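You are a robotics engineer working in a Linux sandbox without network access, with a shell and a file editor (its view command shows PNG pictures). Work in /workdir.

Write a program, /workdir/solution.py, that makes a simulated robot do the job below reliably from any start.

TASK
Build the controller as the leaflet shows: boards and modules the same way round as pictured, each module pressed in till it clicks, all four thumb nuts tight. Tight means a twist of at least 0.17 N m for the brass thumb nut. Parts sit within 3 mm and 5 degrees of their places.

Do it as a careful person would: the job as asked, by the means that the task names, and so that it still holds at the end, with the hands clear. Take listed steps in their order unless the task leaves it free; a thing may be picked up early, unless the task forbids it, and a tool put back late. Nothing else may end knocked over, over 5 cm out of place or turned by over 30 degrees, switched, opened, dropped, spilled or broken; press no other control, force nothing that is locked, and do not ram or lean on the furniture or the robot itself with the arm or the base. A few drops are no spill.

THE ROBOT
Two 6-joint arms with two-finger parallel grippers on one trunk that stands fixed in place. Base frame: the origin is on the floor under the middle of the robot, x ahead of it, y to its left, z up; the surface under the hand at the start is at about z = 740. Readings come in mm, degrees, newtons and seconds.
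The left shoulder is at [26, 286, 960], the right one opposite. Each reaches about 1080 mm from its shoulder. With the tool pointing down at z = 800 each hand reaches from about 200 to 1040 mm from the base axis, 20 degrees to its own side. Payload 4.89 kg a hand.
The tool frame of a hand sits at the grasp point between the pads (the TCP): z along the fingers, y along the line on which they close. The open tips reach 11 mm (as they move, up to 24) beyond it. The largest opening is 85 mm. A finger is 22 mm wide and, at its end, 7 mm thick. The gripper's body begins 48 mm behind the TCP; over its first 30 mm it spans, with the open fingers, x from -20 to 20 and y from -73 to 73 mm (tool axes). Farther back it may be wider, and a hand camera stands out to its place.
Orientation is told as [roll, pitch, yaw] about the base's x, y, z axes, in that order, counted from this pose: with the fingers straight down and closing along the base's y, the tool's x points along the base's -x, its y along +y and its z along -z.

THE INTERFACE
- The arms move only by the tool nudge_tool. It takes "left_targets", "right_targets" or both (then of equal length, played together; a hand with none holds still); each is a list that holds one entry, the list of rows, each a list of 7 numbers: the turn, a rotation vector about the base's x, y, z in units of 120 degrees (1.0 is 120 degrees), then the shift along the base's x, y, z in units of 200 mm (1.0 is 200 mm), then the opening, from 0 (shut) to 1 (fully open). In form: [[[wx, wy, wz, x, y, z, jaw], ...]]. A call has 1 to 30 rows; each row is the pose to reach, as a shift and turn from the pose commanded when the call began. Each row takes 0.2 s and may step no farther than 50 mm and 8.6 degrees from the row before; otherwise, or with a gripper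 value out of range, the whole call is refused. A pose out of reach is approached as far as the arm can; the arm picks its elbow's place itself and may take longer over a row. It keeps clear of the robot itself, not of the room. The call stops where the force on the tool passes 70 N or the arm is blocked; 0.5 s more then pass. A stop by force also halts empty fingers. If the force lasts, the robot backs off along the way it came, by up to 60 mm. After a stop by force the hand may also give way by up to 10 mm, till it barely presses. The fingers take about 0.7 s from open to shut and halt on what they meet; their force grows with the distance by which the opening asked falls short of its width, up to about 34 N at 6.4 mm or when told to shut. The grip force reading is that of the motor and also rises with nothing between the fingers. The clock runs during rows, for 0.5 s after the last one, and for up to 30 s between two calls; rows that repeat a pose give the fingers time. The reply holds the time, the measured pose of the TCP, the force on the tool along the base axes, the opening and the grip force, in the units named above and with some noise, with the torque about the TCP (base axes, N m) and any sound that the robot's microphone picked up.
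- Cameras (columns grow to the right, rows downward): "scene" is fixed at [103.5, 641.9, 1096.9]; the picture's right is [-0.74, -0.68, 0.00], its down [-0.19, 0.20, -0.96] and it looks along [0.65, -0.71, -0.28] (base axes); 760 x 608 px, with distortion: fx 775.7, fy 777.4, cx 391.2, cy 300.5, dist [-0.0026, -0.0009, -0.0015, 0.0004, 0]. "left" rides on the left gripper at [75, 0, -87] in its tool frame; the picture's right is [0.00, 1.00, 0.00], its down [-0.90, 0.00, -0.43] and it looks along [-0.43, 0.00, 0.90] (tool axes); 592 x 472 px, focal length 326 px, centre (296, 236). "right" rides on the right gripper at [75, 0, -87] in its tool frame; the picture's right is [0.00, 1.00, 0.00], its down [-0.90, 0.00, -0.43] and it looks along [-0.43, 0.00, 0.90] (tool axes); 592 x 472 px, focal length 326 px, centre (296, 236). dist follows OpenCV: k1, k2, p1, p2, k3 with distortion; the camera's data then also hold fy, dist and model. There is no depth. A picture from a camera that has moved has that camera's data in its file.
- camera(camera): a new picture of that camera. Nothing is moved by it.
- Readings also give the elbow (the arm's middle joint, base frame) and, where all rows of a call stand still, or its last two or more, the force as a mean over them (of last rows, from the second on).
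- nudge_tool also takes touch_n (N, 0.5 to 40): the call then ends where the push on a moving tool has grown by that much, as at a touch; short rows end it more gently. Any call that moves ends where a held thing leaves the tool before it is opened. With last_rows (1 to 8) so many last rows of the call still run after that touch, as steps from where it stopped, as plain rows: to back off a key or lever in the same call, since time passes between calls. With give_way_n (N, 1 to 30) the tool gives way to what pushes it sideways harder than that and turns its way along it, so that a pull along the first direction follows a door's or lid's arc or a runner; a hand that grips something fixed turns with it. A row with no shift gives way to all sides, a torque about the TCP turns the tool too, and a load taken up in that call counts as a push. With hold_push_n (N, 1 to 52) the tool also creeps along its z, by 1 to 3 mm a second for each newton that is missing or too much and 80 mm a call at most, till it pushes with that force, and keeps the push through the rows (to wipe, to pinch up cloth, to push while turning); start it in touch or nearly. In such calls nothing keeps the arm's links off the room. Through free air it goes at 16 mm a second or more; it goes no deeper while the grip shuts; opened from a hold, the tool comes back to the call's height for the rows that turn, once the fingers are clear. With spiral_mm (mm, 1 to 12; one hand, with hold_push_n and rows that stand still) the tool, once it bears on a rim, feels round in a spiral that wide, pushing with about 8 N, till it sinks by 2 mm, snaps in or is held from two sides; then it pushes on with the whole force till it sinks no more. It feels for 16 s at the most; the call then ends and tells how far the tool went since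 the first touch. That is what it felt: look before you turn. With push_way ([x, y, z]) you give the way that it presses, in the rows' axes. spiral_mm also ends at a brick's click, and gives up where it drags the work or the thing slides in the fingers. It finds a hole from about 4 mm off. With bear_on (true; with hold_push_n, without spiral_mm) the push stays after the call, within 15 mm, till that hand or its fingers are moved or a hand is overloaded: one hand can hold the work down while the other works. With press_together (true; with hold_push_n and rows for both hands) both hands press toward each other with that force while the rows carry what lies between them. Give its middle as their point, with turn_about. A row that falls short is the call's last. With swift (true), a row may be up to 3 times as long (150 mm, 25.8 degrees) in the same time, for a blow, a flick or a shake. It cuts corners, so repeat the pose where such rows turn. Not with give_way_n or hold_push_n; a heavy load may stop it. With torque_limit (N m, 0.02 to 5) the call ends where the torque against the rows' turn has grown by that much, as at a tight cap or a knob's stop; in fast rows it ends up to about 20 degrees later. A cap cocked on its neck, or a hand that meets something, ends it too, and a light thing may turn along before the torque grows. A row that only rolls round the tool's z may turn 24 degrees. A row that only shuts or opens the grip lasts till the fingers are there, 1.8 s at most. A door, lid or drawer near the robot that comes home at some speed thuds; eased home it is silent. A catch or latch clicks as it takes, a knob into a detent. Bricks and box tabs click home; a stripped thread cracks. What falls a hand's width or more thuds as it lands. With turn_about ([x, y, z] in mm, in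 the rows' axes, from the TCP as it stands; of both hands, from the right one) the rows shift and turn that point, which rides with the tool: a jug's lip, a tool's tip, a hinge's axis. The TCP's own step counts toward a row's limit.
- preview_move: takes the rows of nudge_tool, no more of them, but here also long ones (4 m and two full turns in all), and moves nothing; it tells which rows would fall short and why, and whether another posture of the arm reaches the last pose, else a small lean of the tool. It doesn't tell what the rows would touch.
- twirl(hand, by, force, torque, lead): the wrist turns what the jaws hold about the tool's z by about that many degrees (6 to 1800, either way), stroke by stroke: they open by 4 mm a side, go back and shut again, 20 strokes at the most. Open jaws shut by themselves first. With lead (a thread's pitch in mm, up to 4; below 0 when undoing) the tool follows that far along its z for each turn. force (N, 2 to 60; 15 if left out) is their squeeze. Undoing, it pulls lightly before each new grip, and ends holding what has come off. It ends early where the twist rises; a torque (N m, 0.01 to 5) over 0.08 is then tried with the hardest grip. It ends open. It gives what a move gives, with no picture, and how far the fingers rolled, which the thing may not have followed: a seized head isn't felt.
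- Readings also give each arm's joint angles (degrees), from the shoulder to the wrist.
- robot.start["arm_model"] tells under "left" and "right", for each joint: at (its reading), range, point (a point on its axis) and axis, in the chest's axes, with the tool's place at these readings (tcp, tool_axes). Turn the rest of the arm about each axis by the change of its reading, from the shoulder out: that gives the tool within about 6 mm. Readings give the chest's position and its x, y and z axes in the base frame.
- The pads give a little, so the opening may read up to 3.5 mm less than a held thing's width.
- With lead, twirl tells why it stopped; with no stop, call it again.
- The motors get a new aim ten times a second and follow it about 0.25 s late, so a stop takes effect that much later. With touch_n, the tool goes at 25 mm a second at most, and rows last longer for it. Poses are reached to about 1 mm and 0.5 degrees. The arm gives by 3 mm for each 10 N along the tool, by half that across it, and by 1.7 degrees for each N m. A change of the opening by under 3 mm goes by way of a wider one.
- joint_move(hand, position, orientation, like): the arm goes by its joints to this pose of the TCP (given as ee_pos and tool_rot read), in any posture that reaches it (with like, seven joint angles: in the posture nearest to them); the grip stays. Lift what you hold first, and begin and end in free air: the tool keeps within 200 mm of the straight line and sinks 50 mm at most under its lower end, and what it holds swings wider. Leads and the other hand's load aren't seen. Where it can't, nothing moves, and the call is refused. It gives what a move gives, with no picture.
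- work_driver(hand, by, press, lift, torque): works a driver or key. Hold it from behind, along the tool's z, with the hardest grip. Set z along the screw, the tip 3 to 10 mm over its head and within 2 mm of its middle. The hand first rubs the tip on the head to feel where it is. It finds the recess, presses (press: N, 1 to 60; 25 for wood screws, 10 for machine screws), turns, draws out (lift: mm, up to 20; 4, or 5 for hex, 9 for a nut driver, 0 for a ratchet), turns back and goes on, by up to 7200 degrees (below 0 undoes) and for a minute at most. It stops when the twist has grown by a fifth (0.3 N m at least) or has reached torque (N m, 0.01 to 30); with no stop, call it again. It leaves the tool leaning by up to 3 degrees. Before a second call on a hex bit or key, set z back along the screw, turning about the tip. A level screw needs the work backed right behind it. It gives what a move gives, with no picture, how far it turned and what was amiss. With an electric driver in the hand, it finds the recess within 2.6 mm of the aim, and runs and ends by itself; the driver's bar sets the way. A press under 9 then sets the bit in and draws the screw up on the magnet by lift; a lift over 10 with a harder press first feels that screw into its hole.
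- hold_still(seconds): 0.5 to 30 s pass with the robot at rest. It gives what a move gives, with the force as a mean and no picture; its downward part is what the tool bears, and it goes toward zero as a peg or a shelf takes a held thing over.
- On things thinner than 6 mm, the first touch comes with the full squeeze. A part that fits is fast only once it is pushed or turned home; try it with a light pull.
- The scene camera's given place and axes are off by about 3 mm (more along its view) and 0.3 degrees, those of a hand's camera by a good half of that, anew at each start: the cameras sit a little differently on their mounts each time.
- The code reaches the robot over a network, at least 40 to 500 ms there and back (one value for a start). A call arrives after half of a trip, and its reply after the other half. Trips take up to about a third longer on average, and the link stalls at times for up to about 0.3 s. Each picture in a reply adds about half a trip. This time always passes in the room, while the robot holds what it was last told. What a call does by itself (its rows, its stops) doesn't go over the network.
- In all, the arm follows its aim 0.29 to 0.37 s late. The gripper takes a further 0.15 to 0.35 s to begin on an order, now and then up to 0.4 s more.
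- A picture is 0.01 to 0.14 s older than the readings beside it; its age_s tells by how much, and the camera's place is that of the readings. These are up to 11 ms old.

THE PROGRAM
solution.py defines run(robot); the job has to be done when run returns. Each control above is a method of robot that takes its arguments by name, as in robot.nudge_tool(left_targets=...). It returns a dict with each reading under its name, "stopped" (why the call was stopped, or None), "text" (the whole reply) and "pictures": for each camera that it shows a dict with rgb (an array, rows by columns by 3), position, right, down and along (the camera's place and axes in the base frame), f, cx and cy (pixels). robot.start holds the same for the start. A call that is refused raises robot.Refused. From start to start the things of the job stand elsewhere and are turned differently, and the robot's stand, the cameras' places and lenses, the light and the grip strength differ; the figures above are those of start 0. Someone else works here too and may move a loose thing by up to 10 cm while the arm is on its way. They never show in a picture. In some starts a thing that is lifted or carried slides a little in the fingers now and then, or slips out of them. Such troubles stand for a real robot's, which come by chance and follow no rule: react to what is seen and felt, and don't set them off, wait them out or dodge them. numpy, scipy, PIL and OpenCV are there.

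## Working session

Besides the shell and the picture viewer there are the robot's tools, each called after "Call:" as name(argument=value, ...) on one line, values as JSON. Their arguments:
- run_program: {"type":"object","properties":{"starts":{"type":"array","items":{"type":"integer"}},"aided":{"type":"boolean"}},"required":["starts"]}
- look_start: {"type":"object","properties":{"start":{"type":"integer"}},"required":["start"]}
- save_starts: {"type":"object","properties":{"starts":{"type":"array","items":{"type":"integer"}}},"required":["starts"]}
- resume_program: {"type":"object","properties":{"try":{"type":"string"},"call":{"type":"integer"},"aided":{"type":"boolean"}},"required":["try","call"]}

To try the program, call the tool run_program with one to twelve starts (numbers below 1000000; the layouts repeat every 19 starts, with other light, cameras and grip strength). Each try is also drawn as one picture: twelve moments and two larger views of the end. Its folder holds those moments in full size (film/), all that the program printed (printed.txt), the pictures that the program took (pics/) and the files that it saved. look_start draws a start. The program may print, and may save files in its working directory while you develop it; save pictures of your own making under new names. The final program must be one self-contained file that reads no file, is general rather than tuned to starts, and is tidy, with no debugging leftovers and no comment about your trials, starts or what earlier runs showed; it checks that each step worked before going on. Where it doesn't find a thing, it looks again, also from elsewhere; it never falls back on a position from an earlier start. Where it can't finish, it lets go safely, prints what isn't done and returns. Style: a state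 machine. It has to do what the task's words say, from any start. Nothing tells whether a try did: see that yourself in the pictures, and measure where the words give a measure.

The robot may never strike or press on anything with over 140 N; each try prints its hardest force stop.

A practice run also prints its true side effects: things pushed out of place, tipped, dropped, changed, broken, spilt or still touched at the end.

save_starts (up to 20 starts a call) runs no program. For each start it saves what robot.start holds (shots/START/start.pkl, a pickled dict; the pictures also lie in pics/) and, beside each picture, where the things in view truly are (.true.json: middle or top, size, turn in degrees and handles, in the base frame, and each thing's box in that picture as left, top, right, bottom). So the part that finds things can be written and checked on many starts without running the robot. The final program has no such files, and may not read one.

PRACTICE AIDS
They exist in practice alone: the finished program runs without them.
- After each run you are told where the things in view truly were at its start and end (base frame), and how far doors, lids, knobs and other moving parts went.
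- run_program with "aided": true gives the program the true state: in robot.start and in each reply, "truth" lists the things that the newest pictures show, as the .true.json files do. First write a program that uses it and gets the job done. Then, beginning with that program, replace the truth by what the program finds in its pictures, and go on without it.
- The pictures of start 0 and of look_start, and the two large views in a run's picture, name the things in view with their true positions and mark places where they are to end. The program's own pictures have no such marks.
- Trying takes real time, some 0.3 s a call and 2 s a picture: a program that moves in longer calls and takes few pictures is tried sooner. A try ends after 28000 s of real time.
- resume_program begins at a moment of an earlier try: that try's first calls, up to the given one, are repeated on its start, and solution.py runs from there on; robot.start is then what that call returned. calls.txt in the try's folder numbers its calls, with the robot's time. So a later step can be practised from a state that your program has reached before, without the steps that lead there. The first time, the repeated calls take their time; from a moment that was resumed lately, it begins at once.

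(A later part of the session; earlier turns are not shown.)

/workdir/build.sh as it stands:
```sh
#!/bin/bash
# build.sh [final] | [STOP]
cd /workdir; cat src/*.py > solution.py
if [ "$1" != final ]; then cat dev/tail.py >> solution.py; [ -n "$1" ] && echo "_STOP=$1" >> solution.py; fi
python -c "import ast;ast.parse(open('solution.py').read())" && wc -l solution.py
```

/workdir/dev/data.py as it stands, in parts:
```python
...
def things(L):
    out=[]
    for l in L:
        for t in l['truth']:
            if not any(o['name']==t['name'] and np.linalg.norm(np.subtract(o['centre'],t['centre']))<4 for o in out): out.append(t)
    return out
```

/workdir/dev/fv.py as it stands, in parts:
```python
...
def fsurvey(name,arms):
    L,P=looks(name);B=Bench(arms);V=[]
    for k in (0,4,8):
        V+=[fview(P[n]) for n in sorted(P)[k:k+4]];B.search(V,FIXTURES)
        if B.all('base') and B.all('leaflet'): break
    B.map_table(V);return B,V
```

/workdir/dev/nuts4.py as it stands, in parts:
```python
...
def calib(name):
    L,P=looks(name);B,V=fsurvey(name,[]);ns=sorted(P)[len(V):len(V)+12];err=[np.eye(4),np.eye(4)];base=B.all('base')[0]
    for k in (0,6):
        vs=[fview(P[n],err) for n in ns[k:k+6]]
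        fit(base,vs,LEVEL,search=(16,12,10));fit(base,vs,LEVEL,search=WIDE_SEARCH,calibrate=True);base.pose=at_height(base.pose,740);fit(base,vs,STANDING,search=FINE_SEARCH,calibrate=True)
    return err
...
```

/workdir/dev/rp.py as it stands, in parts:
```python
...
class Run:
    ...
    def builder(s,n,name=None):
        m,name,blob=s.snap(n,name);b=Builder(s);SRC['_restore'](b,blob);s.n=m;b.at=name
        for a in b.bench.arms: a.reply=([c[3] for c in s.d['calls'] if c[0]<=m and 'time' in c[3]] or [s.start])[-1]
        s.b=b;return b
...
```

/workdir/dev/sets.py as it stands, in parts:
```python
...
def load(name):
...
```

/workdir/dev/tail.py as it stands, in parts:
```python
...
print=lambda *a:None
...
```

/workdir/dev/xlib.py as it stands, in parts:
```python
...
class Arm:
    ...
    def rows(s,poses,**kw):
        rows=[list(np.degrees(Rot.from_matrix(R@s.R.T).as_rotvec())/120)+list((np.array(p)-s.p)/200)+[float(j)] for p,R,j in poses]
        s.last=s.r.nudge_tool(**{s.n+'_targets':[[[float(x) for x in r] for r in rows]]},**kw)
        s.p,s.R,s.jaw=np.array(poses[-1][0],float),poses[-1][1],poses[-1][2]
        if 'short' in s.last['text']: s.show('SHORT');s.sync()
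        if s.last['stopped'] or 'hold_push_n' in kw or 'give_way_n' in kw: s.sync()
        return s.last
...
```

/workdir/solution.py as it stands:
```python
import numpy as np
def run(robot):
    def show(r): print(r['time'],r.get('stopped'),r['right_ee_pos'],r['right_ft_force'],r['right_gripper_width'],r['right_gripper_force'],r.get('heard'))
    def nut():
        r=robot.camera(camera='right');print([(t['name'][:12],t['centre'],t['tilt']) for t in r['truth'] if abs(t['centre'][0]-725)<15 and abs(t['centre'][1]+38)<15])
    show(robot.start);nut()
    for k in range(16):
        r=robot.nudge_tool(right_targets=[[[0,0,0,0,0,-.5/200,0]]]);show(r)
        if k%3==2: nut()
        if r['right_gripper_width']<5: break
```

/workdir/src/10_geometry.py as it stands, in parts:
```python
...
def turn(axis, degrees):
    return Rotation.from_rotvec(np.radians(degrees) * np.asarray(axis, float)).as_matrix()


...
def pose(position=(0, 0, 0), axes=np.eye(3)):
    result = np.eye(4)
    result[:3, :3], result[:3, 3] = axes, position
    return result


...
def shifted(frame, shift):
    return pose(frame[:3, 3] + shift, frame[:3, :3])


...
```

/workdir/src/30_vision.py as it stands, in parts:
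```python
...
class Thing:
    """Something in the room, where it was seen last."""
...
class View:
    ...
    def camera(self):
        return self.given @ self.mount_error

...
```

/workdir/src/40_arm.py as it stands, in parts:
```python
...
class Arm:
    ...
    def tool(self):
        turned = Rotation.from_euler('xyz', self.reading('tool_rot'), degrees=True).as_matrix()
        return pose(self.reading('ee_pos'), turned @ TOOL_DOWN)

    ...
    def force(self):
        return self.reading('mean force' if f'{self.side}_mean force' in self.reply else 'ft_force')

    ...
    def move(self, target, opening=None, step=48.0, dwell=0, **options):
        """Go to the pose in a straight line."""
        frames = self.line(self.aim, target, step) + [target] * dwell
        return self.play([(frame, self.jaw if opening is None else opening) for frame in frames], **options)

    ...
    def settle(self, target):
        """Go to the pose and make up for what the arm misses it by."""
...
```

Call:
resume_program(try="025_start3047", call=476, aided=true)

```text
start 3047: the program ran to its end; ended at 1276 s after 11 calls; force stops 0; side effects: ctl nut3 is still touched; picture: runs/028_start3047/film.png
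truly, at the start (base frame, mm): controller base middle [771.0, 31.0, 775.0], turned -94.0 degrees; power board middle [597.0, 361.0, 767.0], turned 38.0 degrees; logic board middle [810.0, 381.0, 763.0], turned 83.0 degrees; long red spacer middle [644.0, -221.0, 763.0], turned 136.0 degrees; long red spacer middle [877.0, -52.0, 763.0], turned -60.0 degrees; long red spacer middle [943.0, -196.0, 763.0], turned 87.0 degrees; long red spacer middle [731.0, -406.0, 763.0], turned 159.0 degrees; motor driver module middle [788.0, -105.0, 757.0], turned -158.0 degrees; motor driver module middle [709.0, -115.0, 757.0], turned 142.0 degrees; plug-in relay middle [1010.0, -257.0, 758.0], turned 161.0 degrees; blade fuse middle [610.0, 138.0, 754.0], turned -104.0 degrees; processor module middle [960.0, -341.0, 750.0], turned 130.0 degrees; radio module middle [616.0, 23.0, 750.0], turned -84.0 degrees; terminal plug middle [810.0, -408.0, 752.0], turned -94.0 degrees; terminal plug middle [880.0, 113.0, 752.0], turned -3.0 degrees; brass thumb nut middle [668.0, 9.0, 746.0], turned 156.0 degrees
truly, at the end (base frame, mm): controller base middle [765.0, 28.0, 775.0], turned -92.0 degrees; power board middle [765.0, 28.0, 771.0], turned -92.0 degrees; logic board middle [762.0, 28.0, 814.0], turned -92.0 degrees; long red spacer middle [721.0, -43.0, 780.0], turned -35.0 degrees; long red spacer middle [726.0, 101.0, 780.0], turned 94.0 degrees; long red spacer middle [804.0, -46.0, 780.0], turned 149.0 degrees; processor module middle [960.0, -341.0, 750.0], turned 130.0 degrees; radio module middle [616.0, 23.0, 750.0], turned -84.0 degrees; terminal plug middle [810.0, -408.0, 752.0], turned -94.0 degrees; terminal plug middle [880.0, 113.0, 752.0], turned -3.0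 degrees; brass thumb nut middle [810.0, 98.0, 811.0], turned 56.0 degrees; brass thumb nut middle [805.0, -46.0, 811.0], turned -36.0 degrees; brass thumb nut middle [829.0, -215.0, 751.0], turned -116.0 degrees; brass thumb nut middle [721.0, -42.0, 815.0], turned 75.0 degrees; module tray middle [778.0, -200.0, 749.0], turned -90.0 degrees; controller leaflet middle [1022.0, 116.0, 873.0], turned -88.0 degrees
1263.9 None [725.3, -38.0, 848.6] [-0.2, -0.7, -0.3] 24.3 23.2 None
[('long red spa', [726.0, -37.0, 780.0], 0), ('brass thumb ', [725.0, -37.0, 821.0], 1)]
1265.6 None [725.3, -37.9, 848.6] [-0.6, 0.2, -0.8] 24.3 23.4 None
1266.9 None [724.3, -37.8, 847.5] [-0.9, 0.6, -0.6] 24.3 23.5 None
1268.1 None [724.4, -37.9, 847.5] [-0.8, -1.2, -0.2] 24.3 22.8 None
[('long red spa', [726.0, -37.0, 780.0], 0), ('brass thumb ', [724.0, -38.0, 820.0], 1)]
1269.8 None [724.4, -38.0, 846.4] [0.1, 0.3, 0.1] 24.3 24.0 None
1271.0 None [724.4, -38.0, 846.4] [-0.5, -1.0, -0.3] 24.3 23.4 None
1272.3 None [724.2, -37.9, 845.2] [-0.4, 0.7, 0.6] 24.3 23.8 None
[('long red spa', [726.0, -37.0, 780.0], 0), ('brass thumb ', [724.0, -37.0, 818.0], 0)]
1274.0 None [724.2, -37.9, 845.2] [-0.4, -0.3, -0.8] 24.3 23.5 None
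1275.6 stopped in row 1 (right hand): the held thing left the tool; the commanded pose is now the measured one [724.4, -37.5, 845.7] [0.7, 0.6, 0.6] 0.1 19.2 None
```

```bash
cd /workdir; cat src/[1-4]*.py > solution.py; cat >> solution.py <<'E'
def run(robot):
    a=Arm(robot,'right');a.jaw=0;home=a.tool
    def nut():
        r=robot.camera(camera='right');return [(t['centre'],t['tilt']) for t in r['truth'] if abs(t['centre'][0]-725)<15 and abs(t['centre'][1]+38)<15]
    for off in ((1.8,0),(1.8,1),(1.8,-1),(2.8,0),(1,0),(1.8,2),(1.8,-2),(3.8,0),(-1,0),(-2,0),(0.5,0),(0,0)):
        a.settle(shifted(home,[*off,0]));p=a.tool[:3,3]
        try: a.move(shifted(a.aim,-7*Z),step=1.5,dwell=2)
        except Trouble as e: print(off,e,a.tool[:3,3],nut());break
        print(off,p,a.tool[:3,3],a.force,a.opening,a.reply.get('heard'),nut())
        a.move(shifted(a.aim,9*Z),step=1.5,dwell=2)
        if a.opening<5 or a.force[2]<-3: print('held',a.force,a.opening);break
E
```

```text
(no output)
```

Call:
resume_program(try="025_start3047", call=476, aided=true)

```text
start 3047: the program ran to its end; ended at 1287 s after 15 calls; force stops 0; side effects: ctl nut3 is still touched; picture: runs/029_start3047/film.png
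truly, at the start (base frame, mm): controller base middle [771.0, 31.0, 775.0], turned -94.0 degrees; power board middle [597.0, 361.0, 767.0], turned 38.0 degrees; logic board middle [810.0, 381.0, 763.0], turned 83.0 degrees; long red spacer middle [644.0, -221.0, 763.0], turned 136.0 degrees; long red spacer middle [877.0, -52.0, 763.0], turned -60.0 degrees; long red spacer middle [943.0, -196.0, 763.0], turned 87.0 degrees; long red spacer middle [731.0, -406.0, 763.0], turned 159.0 degrees; motor driver module middle [788.0, -105.0, 757.0], turned -158.0 degrees; motor driver module middle [709.0, -115.0, 757.0], turned 142.0 degrees; plug-in relay middle [1010.0, -257.0, 758.0], turned 161.0 degrees; blade fuse middle [610.0, 138.0, 754.0], turned -104.0 degrees; processor module middle [960.0, -341.0, 750.0], turned 130.0 degrees; radio module middle [616.0, 23.0, 750.0], turned -84.0 degrees; terminal plug middle [810.0, -408.0, 752.0], turned -94.0 degrees; terminal plug middle [880.0, 113.0, 752.0], turned -3.0 degrees; brass thumb nut middle [668.0, 9.0, 746.0], turned 156.0 degrees
truly, at the end (base frame, mm): controller base middle [771.0, 34.0, 775.0], turned -92.0 degrees; power board middle [770.0, 34.0, 771.0], turned -92.0 degrees; logic board middle [767.0, 34.0, 814.0], turned -92.0 degrees; long red spacer middle [727.0, -38.0, 780.0], turned -34.0 degrees; long red spacer middle [731.0, 107.0, 780.0], turned 95.0 degrees; long red spacer middle [810.0, -40.0, 780.0], turned 150.0 degrees; processor module middle [960.0, -341.0, 750.0], turned 130.0 degrees; radio module middle [616.0, 23.0, 750.0], turned -84.0 degrees; terminal plug middle [810.0, -408.0, 752.0], turned -94.0 degrees; terminal plug middle [880.0, 113.0, 752.0], turned -3.0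 degrees; brass thumb nut middle [815.0, 105.0, 811.0], turned 57.0 degrees; brass thumb nut middle [811.0, -39.0, 811.0], turned -35.0 degrees; brass thumb nut middle [829.0, -215.0, 751.0], turned -116.0 degrees; brass thumb nut middle [727.0, -37.0, 815.0], turned 75.0 degrees; module tray middle [778.0, -200.0, 749.0], turned -90.0 degrees; controller leaflet middle [1022.0, 116.0, 873.0], turned -88.0 degrees
(1.8, 0) [727.1 -37.7 848. ] [727.3 -38.3 842.9] [-0.48 -0.26  2.21] 23.6 None [([726.0, -38.0, 780.0], 0), ([726.0, -37.0, 815.0], 0)]
(1.8, 1) stopped in row 7 (right hand): the held thing left the tool; the commanded pose is now the measured one [727.2 -36.7 845.8] [([727.0, -38.0, 780.0], 0), ([727.0, -37.0, 815.0], 0)]
```

```bash
cd /workdir; export OMP_NUM_THREADS=1; ./build.sh final; cat > dev/drift.py <<'E'
import glob,pickle,numpy as np
np.set_printoptions(suppress=True,precision=2,linewidth=200)
D={}
for f in sorted(glob.glob('/workdir/runs/01[4-9]*/rec.pkl')+glob.glob('/workdir/runs/02*/rec.pkl')):
    d=pickle.load(open(f,'rb'));C={c[0]:c for c in d['calls']}
    for n,name,_ in d['snaps']:
        if name not in('start_nut','slide_on','press_in') or n+1 not in C: continue
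        m=n
        while m in C and C[m][1]!='camera': m-=1
        if m not in C: continue
        side='left' if 'left_targets' in C[n][2] else 'right';cmd=np.zeros(3);rows=[]
        for k in range(m+1,n+2):
            cmd=cmd+200*np.array(C[k][2][side+'_targets'][0][-1][3:6]);rows.append(np.r_[cmd,C[k][3][side+'_ee_pos'],C[k][3][side+'_ft_force']])
        D.setdefault(name,[]).append((f,np.array(rows)))
pickle.dump(D,open('/tmp/drift.pkl','wb'))
for name,S in D.items():
    E=[]
    for f,r in S:
        e=r[:,3:6]-r[:,:3];E.append([e[-1]-e[-2],e[-1]-e[:-1].mean(0),e[-1]-e[0],e[-1]-e[max(0,len(e)-4):-1].mean(0),e[-1]-(e[:-1].mean(0)+e[-2])/2])
    E=np.array(E);L=np.linalg.norm(E[:,:,:2],axis=2);print(name,len(S),np.bincount([len(r) for f,r in S]),'rms',np.sqrt((L**2).mean(0)),'p95',np.percentile(L,95,axis=0),'mean',E.mean(0)[:2].ravel())
for f,r in D['start_nut'][::17]: print(f[-18:-8],*[(x[3:6]-x[:3]-r[0,3:6]+r[0,:3]).round(1) for x in r],'\n   cmd',*[(x[:3]-r[0,:3]).round(1) for x in r])
E
python -m dev.drift
```

```text
1849 solution.py
slide_on 196 [  0   0   0   4   8   3 181] rms [0.69 0.79 1.37 0.65 0.68] p95 [1.25 1.52 2.58 1.14 1.29] mean [0.07 0.04 0.42 0.09 0.08 0.41]
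press_in 248 [  0   0   3  14   2   3 226] rms [0.69 0.7  1.17 0.6  0.63] p95 [1.27 1.26 2.24 1.11 1.15] mean [0.14 0.07 2.65 0.2  0.09 2.68]
start_nut 121 [  0   0   2   4   2   3 110] rms [0.75 0.76 1.18 0.68 0.7 ] p95 [1.3  1.39 1.99 1.24 1.19] mean [-0.05  0.01  1.09 -0.03 -0.01  1.07]
15_start10 [0. 0. 0.] [-0.4  0.5  0. ] [-0.3  0.8 -0.1] [-0.4  0.3  0.6] [-0.3  0.4  0.2] [-0.6  0.4  1.6] 
   cmd [0. 0. 0.] [-1.6  0.   0.9] [-1.7 -0.3  1. ] [-1.7 -0.7  1.2] [-1.6 -0.4  0.6] [-1.6 -0.4 -6.4]
15_start18 [0. 0. 0.] [0.2 0.4 0.1] [-0.2  0.8 -0. ] [-0.4  1.2 -0. ] [ 0.   0.4 -0.1] [0.  0.7 0.7] 
   cmd [0. 0. 0.] [-0.4  0.6  0.2] [-0.6  0.4  0.2] [-0.4  0.   0.3] [-0.1 -0.3  0.3] [-0.1 -0.3 -6.7]
16_start14 [0. 0. 0.] [0.7 0.5 0.1] [ 1.6 -0.   0.3] [ 1.5 -0.5  0.2] [ 1.7 -1.1  0.1] [ 0.8 -1.1  1.4] 
   cmd [0. 0. 0.] [ 0.6 -1.  -0.2] [ 0.1 -1.6 -0.4] [-0.7 -1.3 -0.6] [-0.8 -0.8 -0.5] [-0.8 -0.8 -7.5]
16_start21 [0. 0. 0.] [ 0.3  0.6 -0.6] [ 0.2 -0.1 -0.6] [ 0.1 -0.6 -0.7] [ 0.1 -0.2  0.1] [-0.3 -0.8  0.2] 
   cmd [0. 0. 0.] [ 0.2 -0.2 -1.5] [ 0.  -0.8 -1.4] [ 0.1 -0.3 -1.3] [ 0.2  0.2 -1.2] [ 0.2  0.2 -8.2]
016_start3 [-0. -0.  0.] [-0.1 -0.7 -0.3] [-0.3 -1.1 -0.6] [ 0.7 -0.9  0.1] [-0.1 -0.5 -0.1] [-0.3 -0.6  0.8] 
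   cmd [0. 0. 0.] [ 0.  -0.8  0.1] [ 0.1 -0.4  0.3] [0.2 0.1 0.6] [-0.5 -0.1  0.2] [-0.5 -0.1 -6.8]
_start1020 [0. 0. 0.] [ 0.1  0.1 -0.6] [ 0.1  0.2 -1. ] [ 0.5  0.3 -0.4] [ 0.4 -0.2 -1.3] [-0.1 -0.6  0.4] 
   cmd [0. 0. 0.] [-0.1 -0.2 -0.7] [-0.2 -0.3 -0.4] [-0.3 -0.4  0. ] [-0.6 -0.5 -0.4] [-0.6 -0.5 -7.4]
_start2001 [0. 0. 0.] [-0.5 -0.3 -0.3] [-0.4  0.5 -0.7] [-0.2  0.9 -1. ] [ 0.4  0.7 -1.2] [-0.8  1.2 -0.2] 
   cmd [0. 0. 0.] [-0.7  0.9 -0.7] [-0.4  1.3 -0.6] [-0.5  0.8 -0.3] [-0.6  0.3  0. ] [-0.6  0.3 -7. ]
_start2010 [0. 0. 0.] [ 0.5 -0.1  0.7] [1.  0.2 1.2] [ 0.4 -1.1  1.6] [-0.4 -0.6  1.7] [ 0.3 -1.   1.8] 
   cmd [0. 0. 0.] [-0.7 -0.8  0.8] [-1.2 -1.   0.4] [-1.7 -1.2 -0.1] [-1.4 -0.2 -0.5] [-1.4 -0.2 -7.5]
```

```bash
cd /workdir; python - <<'E'
import pickle,numpy as np
np.set_printoptions(suppress=True,precision=2,linewidth=200)
D=pickle.load(open('/tmp/drift.pkl','rb'))
for name,S in D.items():
    T=[];A=[];B=[]
    for f,r in S:
        if len(r)<6: continue
        tgt=r[0,3:6]+(r[1,:3]-r[0,:3])/.8;e=r[:,3:6]-r[:,:3]
        T.append([np.linalg.norm((r[-2,3:6]-tgt)[:2]),np.linalg.norm((r[-1,3:6]-tgt)[:2]),np.linalg.norm((e[-1]-e[2:5].mean(0))[:2])])
        for k in (0,1): A.append(e[:4,k]-e[4,k]);B.append(e[5,k]-e[4,k])
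    T=np.array(T);w=np.linalg.lstsq(np.array(A),np.array(B),rcond=None)[0]
    print(name,'resid,total,alt rms',np.sqrt((T**2).mean(0)),'p95',np.percentile(T,95,axis=0),'max',T.max(0),w,np.std(np.array(A)@w-B)*2**.5)
E
grep -h -B3 "^  start_nut" runs/019*/trace.txt | grep "locate\|hold" | sed 's/.*\(locate\|hold\)/\1/' | cut -c1-150 | head -40
```

```text
slide_on resid,total,alt rms [0.61 0.69 0.62] p95 [1.05 1.34 1.14] max [1.54 1.86 1.89] [-0.2   0.11  0.27  0.33] 0.5771583754827485
press_in resid,total,alt rms [0.62 0.64 0.59] p95 [1.12 1.15 1.1 ] max [1.31 1.53 1.55] [-0.09  0.03  0.25  0.39] 0.5580011806141846
start_nut resid,total,alt rms [0.63 0.74 0.67] p95 [1.04 1.18 1.14] max [1.23 2.06 1.66] [-0.12  0.09  0.28  0.29] 0.6564674008265812
locate #349 base d [-1.8  0.8] -0.1 m 0.78,0.93,0.16 err [-1.  -0.3  3.8] yaw -0.0 tilt 0.0/0
hold #351 nut  d [ 0.  -0.1 -1.5] r 0.1 m 0.68,0.63 before err [157.1 463.5  96.9] yaw -2.1 tilt 0.3/0 after err [157.1 463.6  98.4] yaw -2.1 tilt 0.3
locate #351 base d [ 0.1 -0. ] 0.0 m 0.53,0.86,0.21 err [-0.9 -0.3  3.8] yaw -0.0 tilt 0.0/0
locate #398 base d [-1.  -0.2] -0.0 m 0.63,0.94,0.20 err [-1.3 -0.5  3.8] yaw 0.5 tilt 0.0/0
hold #400 nut TAKEN d [-0.   0.   4.5] r -0.1 m 0.47,0.55 before err [152.9 321.6  98.9] yaw -1.5 tilt 0.3/0 after err [152.9 321.6  94.4] yaw -1.5 ti
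locate #400 base d [0.1 0.1] -0.0 m 0.50,0.95,0.24 err [-1.2 -0.4  3.8] yaw 0.5 tilt 0.0/0
locate #444 base d [-0.6 -0.2] -0.3 m 0.90,0.95,0.11 err [-1.1  0.3  3.8] yaw -0.1 tilt 0.0/0
hold #446 nut  d [ 0.  -0.  -0.3] r 0.1 m 0.68,0.59 before err [ 0.3 -0.3  1.4] yaw 0.0 tilt 0.2/0 after err [ 0.3 -0.3  1.7] yaw -0.0 tilt 0.2/0
locate #446 base d [ 0.2 -0.1] -0.0 m 0.79,0.94,0.11 err [-0.9  0.2  3.8] yaw -0.1 tilt 0.0/0
locate #489 base d [-0.4  0.1] -0.1 m 0.95,0.94,0.08 err [-0.5 -0.4  3.8] yaw 0.5 tilt 0.0/0
hold #491 nut  d [-0.  -0.2 -2.1] r -0.1 m 0.67,0.61 before err [ -0.2 144.6  29.8] yaw 7.4 tilt 0.1/0 after err [ -0.2 144.9  31.9] yaw 7.4 tilt 0.2/
locate #491 base d [-0.1 -0.2] 0.0 m 0.95,0.96,0.08 err [-0.6 -0.6  3.8] yaw 0.5 tilt 0.0/0
locate #408 base d [-0.4  0.2] 0.1 m 0.93,0.85,0.09 err [ 0.4 -0.7  3.8] yaw -0.2 tilt 0.0/0
hold #410 nut  d [-0. -0.  2.] r -0.1 m 0.72,0.70 before err [ 0.2  0.6 -0.4] yaw 2.9 tilt 0.1/1 after err [ 0.2  0.6 -2.4] yaw 2.9 tilt 0.1/1
locate #410 base d [ 0.2 -0.2] -0.1 m 0.61,0.84,0.09 err [ 0.6 -1.   3.8] yaw -0.2 tilt 0.0/0
locate #460 base d [-0.5  0.7] 0.1 m 0.81,0.94,0.20 err [ 0.1 -0.4  3.8] yaw -0.2 tilt 0.0/0
hold #462 nut  d [ 0.   0.2 -1.2] r 0.2 m 0.70,0.53 before err [   0.4 -147.1   32.7] yaw -0.2 tilt 0.4/0 after err [   0.4 -147.2   33.9] yaw -0.2 ti
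locate #462 base d [ 0.  -0.1] 0.0 m 0.61,0.93,0.23 err [ 0.1 -0.5  3.8] yaw -0.2 tilt 0.0/0
locate #517 base d [-0.9 -1.2] 0.2 m 0.86,0.93,0.10 err [ 0.3 -0.2  3.8] yaw 0.0 tilt 0.0/0
hold #519 nut  d [ 0.  -0.  -0.7] r 0.2 m 0.68,0.59 before err [ -86.  -144.3   31. ] yaw -0.2 tilt 0.3/0 after err [ -86.  -144.3   31.8] yaw -0.2 ti
locate #519 base d [ 0.1 -0. ] 0.0 m 0.93,0.92,0.12 err [ 0.4 -0.2  3.8] yaw 0.0 tilt 0.0/0
locate #577 base d [-0.5 -0.8] -0.1 m 0.93,0.91,0.07 err [0.2 0.1 3.8] yaw -0.7 tilt 0.0/0
hold #579 nut  d [ 0.  -0.3  0.7] r 0.1 m 0.71,0.69 before err [-85.6  -0.6  32. ] yaw -0.6 tilt 0.4/0 after err [-85.6  -0.3  31.3] yaw -0.6 tilt 0.3
locate #579 base d [ 0.2 -0.2] 0.1 m 0.80,0.94,0.10 err [ 0.4 -0.   3.8] yaw -0.7 tilt 0.0/0
locate #370 base d [-1.  -0.2] -0.0 m 0.95,0.90,0.10 err [-1.2 -0.1  3.8] yaw 0.6 tilt 0.0/0
hold #372 nut TAKEN d [ 0.   0.9 -2.7] r 0.1 m 0.62,0.58 before err [ 0.4 -0.7  0.1] yaw 3.5 tilt 0.3/1 after err [-0.4 -1.1  2.8] yaw 3.5 tilt 0.4/1
locate #372 base d [-0.1 -0.1] 0.0 m 0.88,0.94,0.09 err [-1.3 -0.2  3.8] yaw 0.6 tilt 0.0/0
locate #419 base d [ 0.8 -0.2] 0.3 m 0.86,0.91,0.18 err [ 0.1 -0.5  3.8] yaw 0.4 tilt 0.0/0
hold #421 nut  d [0.  0.1 0.3] r 0.1 m 0.69,0.59 before err [   0.4 -145.5   32.6] yaw 0.5 tilt 0.4/0 after err [   0.4 -145.6   32.3] yaw 0.5 tilt 0.
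locate #421 base d [0.1 0.2] 0.0 m 0.67,0.93,0.21 err [ 0.2 -0.3  3.8] yaw 0.4 tilt 0.0/0
locate #464 base d [-0.4 -0.3] 0.0 m 0.86,0.90,0.10 err [ 0.2 -0.5  3.8] yaw 0.1 tilt 0.0/0
hold #466 nut  d [ 0.   0.4 -0.4] r 0.2 m 0.67,0.53 before err [ -83.1 -145.6   31.8] yaw 0.1 tilt 0.3/0 after err [ -83.2 -146.    32.2] yaw 0.1 tilt
locate #466 base d [0.1 0. ] 0.0 m 0.74,0.92,0.10 err [ 0.3 -0.4  3.8] yaw 0.1 tilt 0.0/0
locate #509 base d [-0.2  0.5] -0.2 m 0.88,0.91,0.10 err [0.4 0.4 3.8] yaw -0.1 tilt 0.0/0
hold #511 nut  d [ 0.   0.7 -0.5] r 0.0 m 0.57,0.53 before err [-83.4   0.7  32.3] yaw -0.5 tilt 0.3/0 after err [-83.4  -0.   32.8] yaw -0.5 tilt 0.3
locate #511 base d [-0.1 -0.8] 0.0 m 0.95,0.91,0.09 err [ 0.3 -0.4  3.8] yaw -0.1 tilt 0.0/0
locate #359 base d [0.5 0.1] -0.0 m 0.79,0.84,0.04 err [1.2 0.6 3.8] yaw 0.6 tilt 0.0/0
hold #361 nut  d [-0.  -0.6  1. ] r -0.0 m 0.79,0.73 before err [-79.7 442.3  97.5] yaw -2.5 tilt 0.2/0 after err [-79.2 442.5  96.5] yaw -2.5 tilt 0.
locate #361 base d [-0.1  0.1] -0.0 m 0.84,0.79,0.01 err [1.1 0.7 3.8] yaw 0.6 tilt 0.0/0
locate #435 base d [-1.9 -0.8] -0.1 m 0.82,0.94,0.12 err [-0.8 -0.3  3.8] yaw 0.7 tilt 0.0/0
```

```bash
cd /workdir; export OMP_NUM_THREADS=1; cat > dev/mkres.py <<'E'
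"""resume harness for final-build tries of 3047"""
from dev.nuts4 import *
name='025_start3047';err=calib(name);B,V=fsurvey(name,[])
b=Run('019_start*').builder(1);N=b.bench;N.walls,N.bare,N.table=B.walls,B.bare,740.
done=int(sys.argv[1]);bx,by,yaw=map(float,sys.argv[2:5])
N.things=[Thing('base',pose((bx,by,740),turn(Z,yaw)))]
for kind,on,at in STEPS[:done]: N.things.append(Thing(kind,N.all(on)[0].pose@pose(at)))
N.fitted=list(N.things);N.things+=B.all('leaflet')+[Thing('tray',pose((778,-200,740),turn(Z,-90)))]
for kind,x,y,z,h in [('processor',960,-341,740,130),('radio',616,23,740,-84),('plug',810,-408,740,-94),('plug',880,113,740,-3)]+[('nut',829,-215,744,0)]*(done==12): N.things.append(Thing(kind,pose((x,y,z),turn(Z,h))))
for a,e in zip(N.arms,err): a.mount_error=e
b.uncalibrated=[];b.steps=list(STEPS[done:]);b.sweeps=1;b.last_seen=np.array([725.,-38,800]);b.plan=None
blob=SRC['_snap'](b);d=pickle.loads(blob)
for a in d['arms']: a.pop('aim');a.pop('jaw')
open('solution.py','a').write(f'_RESUME=(0,"look_nearby",{pickle.dumps(d)!r});_LIMIT=5000;_STOP=14\n')
E
./build.sh; python -m dev.mkres 12 770 33 -92; tail -3 runs/026_start3047/calls.txt
```

```text
1941 solution.py
485 1271.2 s camera
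486 1272.6 s nudge_tool
487 1273.0 s camera
```

Call:
resume_program(try="026_start3047", call=487, aided=true)

```text
start 3047: the program ran to its end; ended at 1942 s after 194 calls; force stops 0; side effects: none; picture: runs/030_start3047/film.png
truly, at the start (base frame, mm): controller base middle [771.0, 31.0, 775.0], turned -94.0 degrees; power board middle [597.0, 361.0, 767.0], turned 38.0 degrees; logic board middle [810.0, 381.0, 763.0], turned 83.0 degrees; long red spacer middle [644.0, -221.0, 763.0], turned 136.0 degrees; long red spacer middle [877.0, -52.0, 763.0], turned -60.0 degrees; long red spacer middle [943.0, -196.0, 763.0], turned 87.0 degrees; long red spacer middle [731.0, -406.0, 763.0], turned 159.0 degrees; motor driver module middle [788.0, -105.0, 757.0], turned -158.0 degrees; motor driver module middle [709.0, -115.0, 757.0], turned 142.0 degrees; plug-in relay middle [1010.0, -257.0, 758.0], turned 161.0 degrees; blade fuse middle [610.0, 138.0, 754.0], turned -104.0 degrees; processor module middle [960.0, -341.0, 750.0], turned 130.0 degrees; radio module middle [616.0, 23.0, 750.0], turned -84.0 degrees; terminal plug middle [810.0, -408.0, 752.0], turned -94.0 degrees; terminal plug middle [880.0, 113.0, 752.0], turned -3.0 degrees; brass thumb nut middle [668.0, 9.0, 746.0], turned 156.0 degrees
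truly, at the end (base frame, mm): controller base middle [768.0, 33.0, 775.0], turned -92.0 degrees; power board middle [768.0, 33.0, 771.0], turned -92.0 degrees; logic board middle [765.0, 33.0, 814.0], turned -92.0 degrees; long red spacer middle [724.0, -38.0, 780.0], turned -34.0 degrees; long red spacer middle [729.0, 106.0, 780.0], turned 94.0 degrees; motor driver module middle [748.0, 76.0, 772.0], turned -92.0 degrees; processor module middle [960.0, -341.0, 750.0], turned 130.0 degrees; radio module middle [616.0, 23.0, 750.0], turned -84.0 degrees; terminal plug middle [810.0, -408.0, 752.0], turned -94.0 degrees; terminal plug middle [880.0, 113.0, 752.0], turned -3.0 degrees; brass thumb nut middle [813.0, 103.0, 811.0], turned 56.0 degrees; brass thumb nut middle [808.0, -41.0, 811.0], turned -35.0 degrees; brass thumb nut middle [724.0, -38.0, 811.0], turned -25.0 degrees; brass thumb nut middle [729.0, 106.0, 811.0], turned 119.0 degrees
```

```bash
cd /workdir; cut -c1-190 runs/030_start3047/trace.txt | grep -v "locate"; ls runs/030_start3047/pics | grep png | tail -3
```

```text
  look_nearby #0 t=0 cpu 1.3 lacking {} odd 
  approach #4 t=1283 cpu 12.5 right nut [711.7 -73.8 746.4] h0 t180 w23/37 final=False lean 36 cost 22.2 err [-1.3  0.2  0.4] yaw -2.5 tilt 180.0/180
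   !! TROUBLE approach #8 the nut lies otherwise than it seemed
  recover #8 t=1298 cpu 0.0
  approach #9 t=1304 cpu 6.3 right nut [712.3 -74.5 746.4] h-0 t180 w23/37 final=False lean 36 cost 21.8 err [-0.7 -0.5  0.4] yaw -3.1 tilt 180.0/180
  grasp #13 t=1314 cpu 0.0 w 38.6
      #19 nudge_tool stop=touch heard=None F=[0.2, 0.4, 0.2] w=38.6 at=[713.7, -92.1, 775.0] 
   !! TROUBLE grasp #19 the fingers met something on their way down
  recover #19 t=1328 cpu 0.0
  approach #20 t=1329 cpu 8.5 right nut [711.8 -74.1 746.4] h-8 t180 w23/37 final=False lean 36 cost 14.1 err [-1.2 -0.1  0.4] yaw 4.2 tilt 180.0/180
  grasp #24 t=1342 cpu 0.0 w 23.3
  carry #33 t=1362 cpu 0.4
      hold #35 nut  d [0.  0.3 2.4] r 0.0 m 0.56,0.79 before err [ 0.8  0.6 -0.6] yaw 3.9 tilt 179.9/180 after err [-0.5  0.1 -2.5] yaw 3.9 tilt 179.9/180
  set_down #38 t=1372 cpu 0.0 height -0.1 F [0.7 0.4 0.3]
      #39 nudge_tool stop=touch heard=None F=[0.7, 0.4, 0.3] w=23.3 at=[535.4, 3.3, 767.8] 
  release #39 t=1374 cpu 0.0
  approach #42 t=1379 cpu 2.3 right nut [ 828.9 -215.2  750.4] h-2 t0 w24/38 final=True lean 0 cost 13.8 err [-0.1 -1.2 -0.6] yaw -6.4 tilt 0.0/4
  grasp #46 t=1386 cpu 0.0 w 24.0
  carry #54 t=1400 cpu 1.1
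      hold #58 nut TAKEN d [ 0.  -0.3  4.2] r 0.1 m 0.47,0.54 before err [ 0.4 -0.8 -0.8] yaw -6.5 tilt 0.3/5 after err [ 0.6 -0.6 -5. ] yaw -6.5 tilt 0.3/5
  start_nut #63 t=1416 cpu 0.1 height 3.7 F [-0.3 -0.2 -3.9]
      pull True [0.56, 0.38, -5.17] [840.7, 840.8, 840.8]
  release #70 t=1435 cpu 0.0
  check #73 t=1439 cpu 0.2 off [0.4 0.2 3.7] err [-0.8 -0.5  0.1] yaw -2.5 tilt 0.0/0
  tighten #74 t=1439 cpu 0.5
      #81 twirl stop=None heard=None F=[0.2, -0.5, -0.1] w=36.5 at=[724.3, -38.0, 835.2] 1080.0
      #87 twirl stop=the twist at the wrist rose to the torque asked for heard=None F=[0.1, -0.4, -0.6] w=35.7 at=[723.9, -38.1, 833.1] 822.0
DONE 12 nut t=1593
  approach #88 t=1593 cpu 3.6 left nut [529.7  -0.1 746.4] h3 t180 w23/37 final=False lean 54 cost 14.2 err [ 0.7 -0.1  0.4] yaw 6.0 tilt 180.0/180
   !! TROUBLE approach #93 the nut lies otherwise than it seemed
  recover #93 t=1604 cpu 0.0
  approach #94 t=1608 cpu 3.1 left nut [529.7  -0.1 746.4] h-11 t180 w23/37 final=False lean 54 cost 12.2 err [ 0.7 -0.1  0.4] yaw 7.2 tilt 180.0/180
  grasp #98 t=1616 cpu 0.0 w 23.4
  carry #107 t=1632 cpu 0.5
      hold #109 nut  d [ 0.   0.1 -0.1] r 0.3 m 0.57,0.58 before err [-0.  -0.   0.5] yaw 1.4 tilt 90.3/91 after err [-0.   0.1  0.6] yaw -1.7 tilt 90.6/91
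  set_down #114 t=1645 cpu 0.0 height 0.1 F [ 0.2  0.4 -0.2]
      #115 nudge_tool stop=touch heard=None F=[0.2, 0.4, -0.2] w=23.1 at=[520.5, 5.4, 768.3] 
  release #115 t=1647 cpu 0.0
  approach #118 t=1652 cpu 5.2 left nut [538.5   3.1 751.7] h-180 t90 w23/37 final=False lean 45 cost 15.2 err [ 0.5  0.1 -0.3] yaw -0.8 tilt 90.0/90
  grasp #122 t=1660 cpu 0.0 w 24.0
  carry #131 t=1677 cpu 0.4
      hold #133 nut  d [ 0.   0.5 -0.1] r 0.0 m 0.58,0.62 before err [-277.    41.7  -44.4] yaw 6.1 tilt 0.3/0 after err [-276.8   42.2  -44.3] yaw 6.1 tilt 0.4/0
  set_down #138 t=1689 cpu 0.0 height 0.9 F [ 1.1 -0.4 -0.6]
      #139 nudge_tool stop=touch heard=None F=[1.1, -0.4, -0.6] w=23.5 at=[517.2, 6.9, 768.2] 
  release #139 t=1691 cpu 0.0
  approach #142 t=1695 cpu 3.3 left nut [530.7   0.  746.4] h3 t0 w24/38 final=True lean 0 cost 8.4 err [0.7 0.  0.4] yaw -5.9 tilt 0.0/0
  grasp #146 t=1703 cpu 0.0 w 23.9
  carry #154 t=1718 cpu 1.0
      hold #158 nut  d [ 0.  -0.8 -0.2] r 0.0 m 0.77,0.64 before err [-0.5 -0.5  0.1] yaw -5.5 tilt 0.1/2 after err [ 0.2 -0.1  0.3] yaw -5.5 tilt 0.1/2
  start_nut #163 t=1733 cpu 0.0 height 3.7 F [-1.   0.5 -0.6]
      pull True [0.7, 0.28, -5.16] [835.4, 835.5, 835.5]
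  release #169 t=1751 cpu 0.0
  check #172 t=1756 cpu 0.2 off [0.2 0.8 3.7] err [0.1 0.4 0.1] yaw -1.9 tilt 0.0/0
  tighten #173 t=1756 cpu 0.5
      #180 twirl stop=None heard=None F=[0.1, -0.1, 0.3] w=37.2 at=[729.0, 106.0, 836.0] 1080.0
      #186 twirl stop=None heard=None F=[-0.7, 0.7, -0.4] w=36.8 at=[728.8, 106.0, 834.8] 879.0
      #192 twirl stop=the twist at the wrist rose to the torque asked for heard=None F=[-0.2, 0.5, 0.6] w=35.5 at=[728.4, 106.1, 833.4] 0.0
DONE 13 nut t=1938
  finish #193 t=1938 cpu 0.3
END t=1942 real 1021 cpu 52 left 4 calls 194 mem 166
704_left.png
706_left.png
721_left.png
```

```bash
cd /workdir; ./build.sh final; cp solution.py dev/final_v5.py; awk 'length>120' solution.py | wc -l; python -m pyflakes solution.py 2>&1 | head; grep -n "truth\|open(\|pickle\|print(" solution.py
```

```text
1849 solution.py
0
python3.13: No module named pyflakes
1441:                print(f'Setback in {state.__name__}: {trouble}')
1444:        print('Not done: ' + ', '.join(step[0] for step in self.steps) if self.steps else 'The controller is built.')
```

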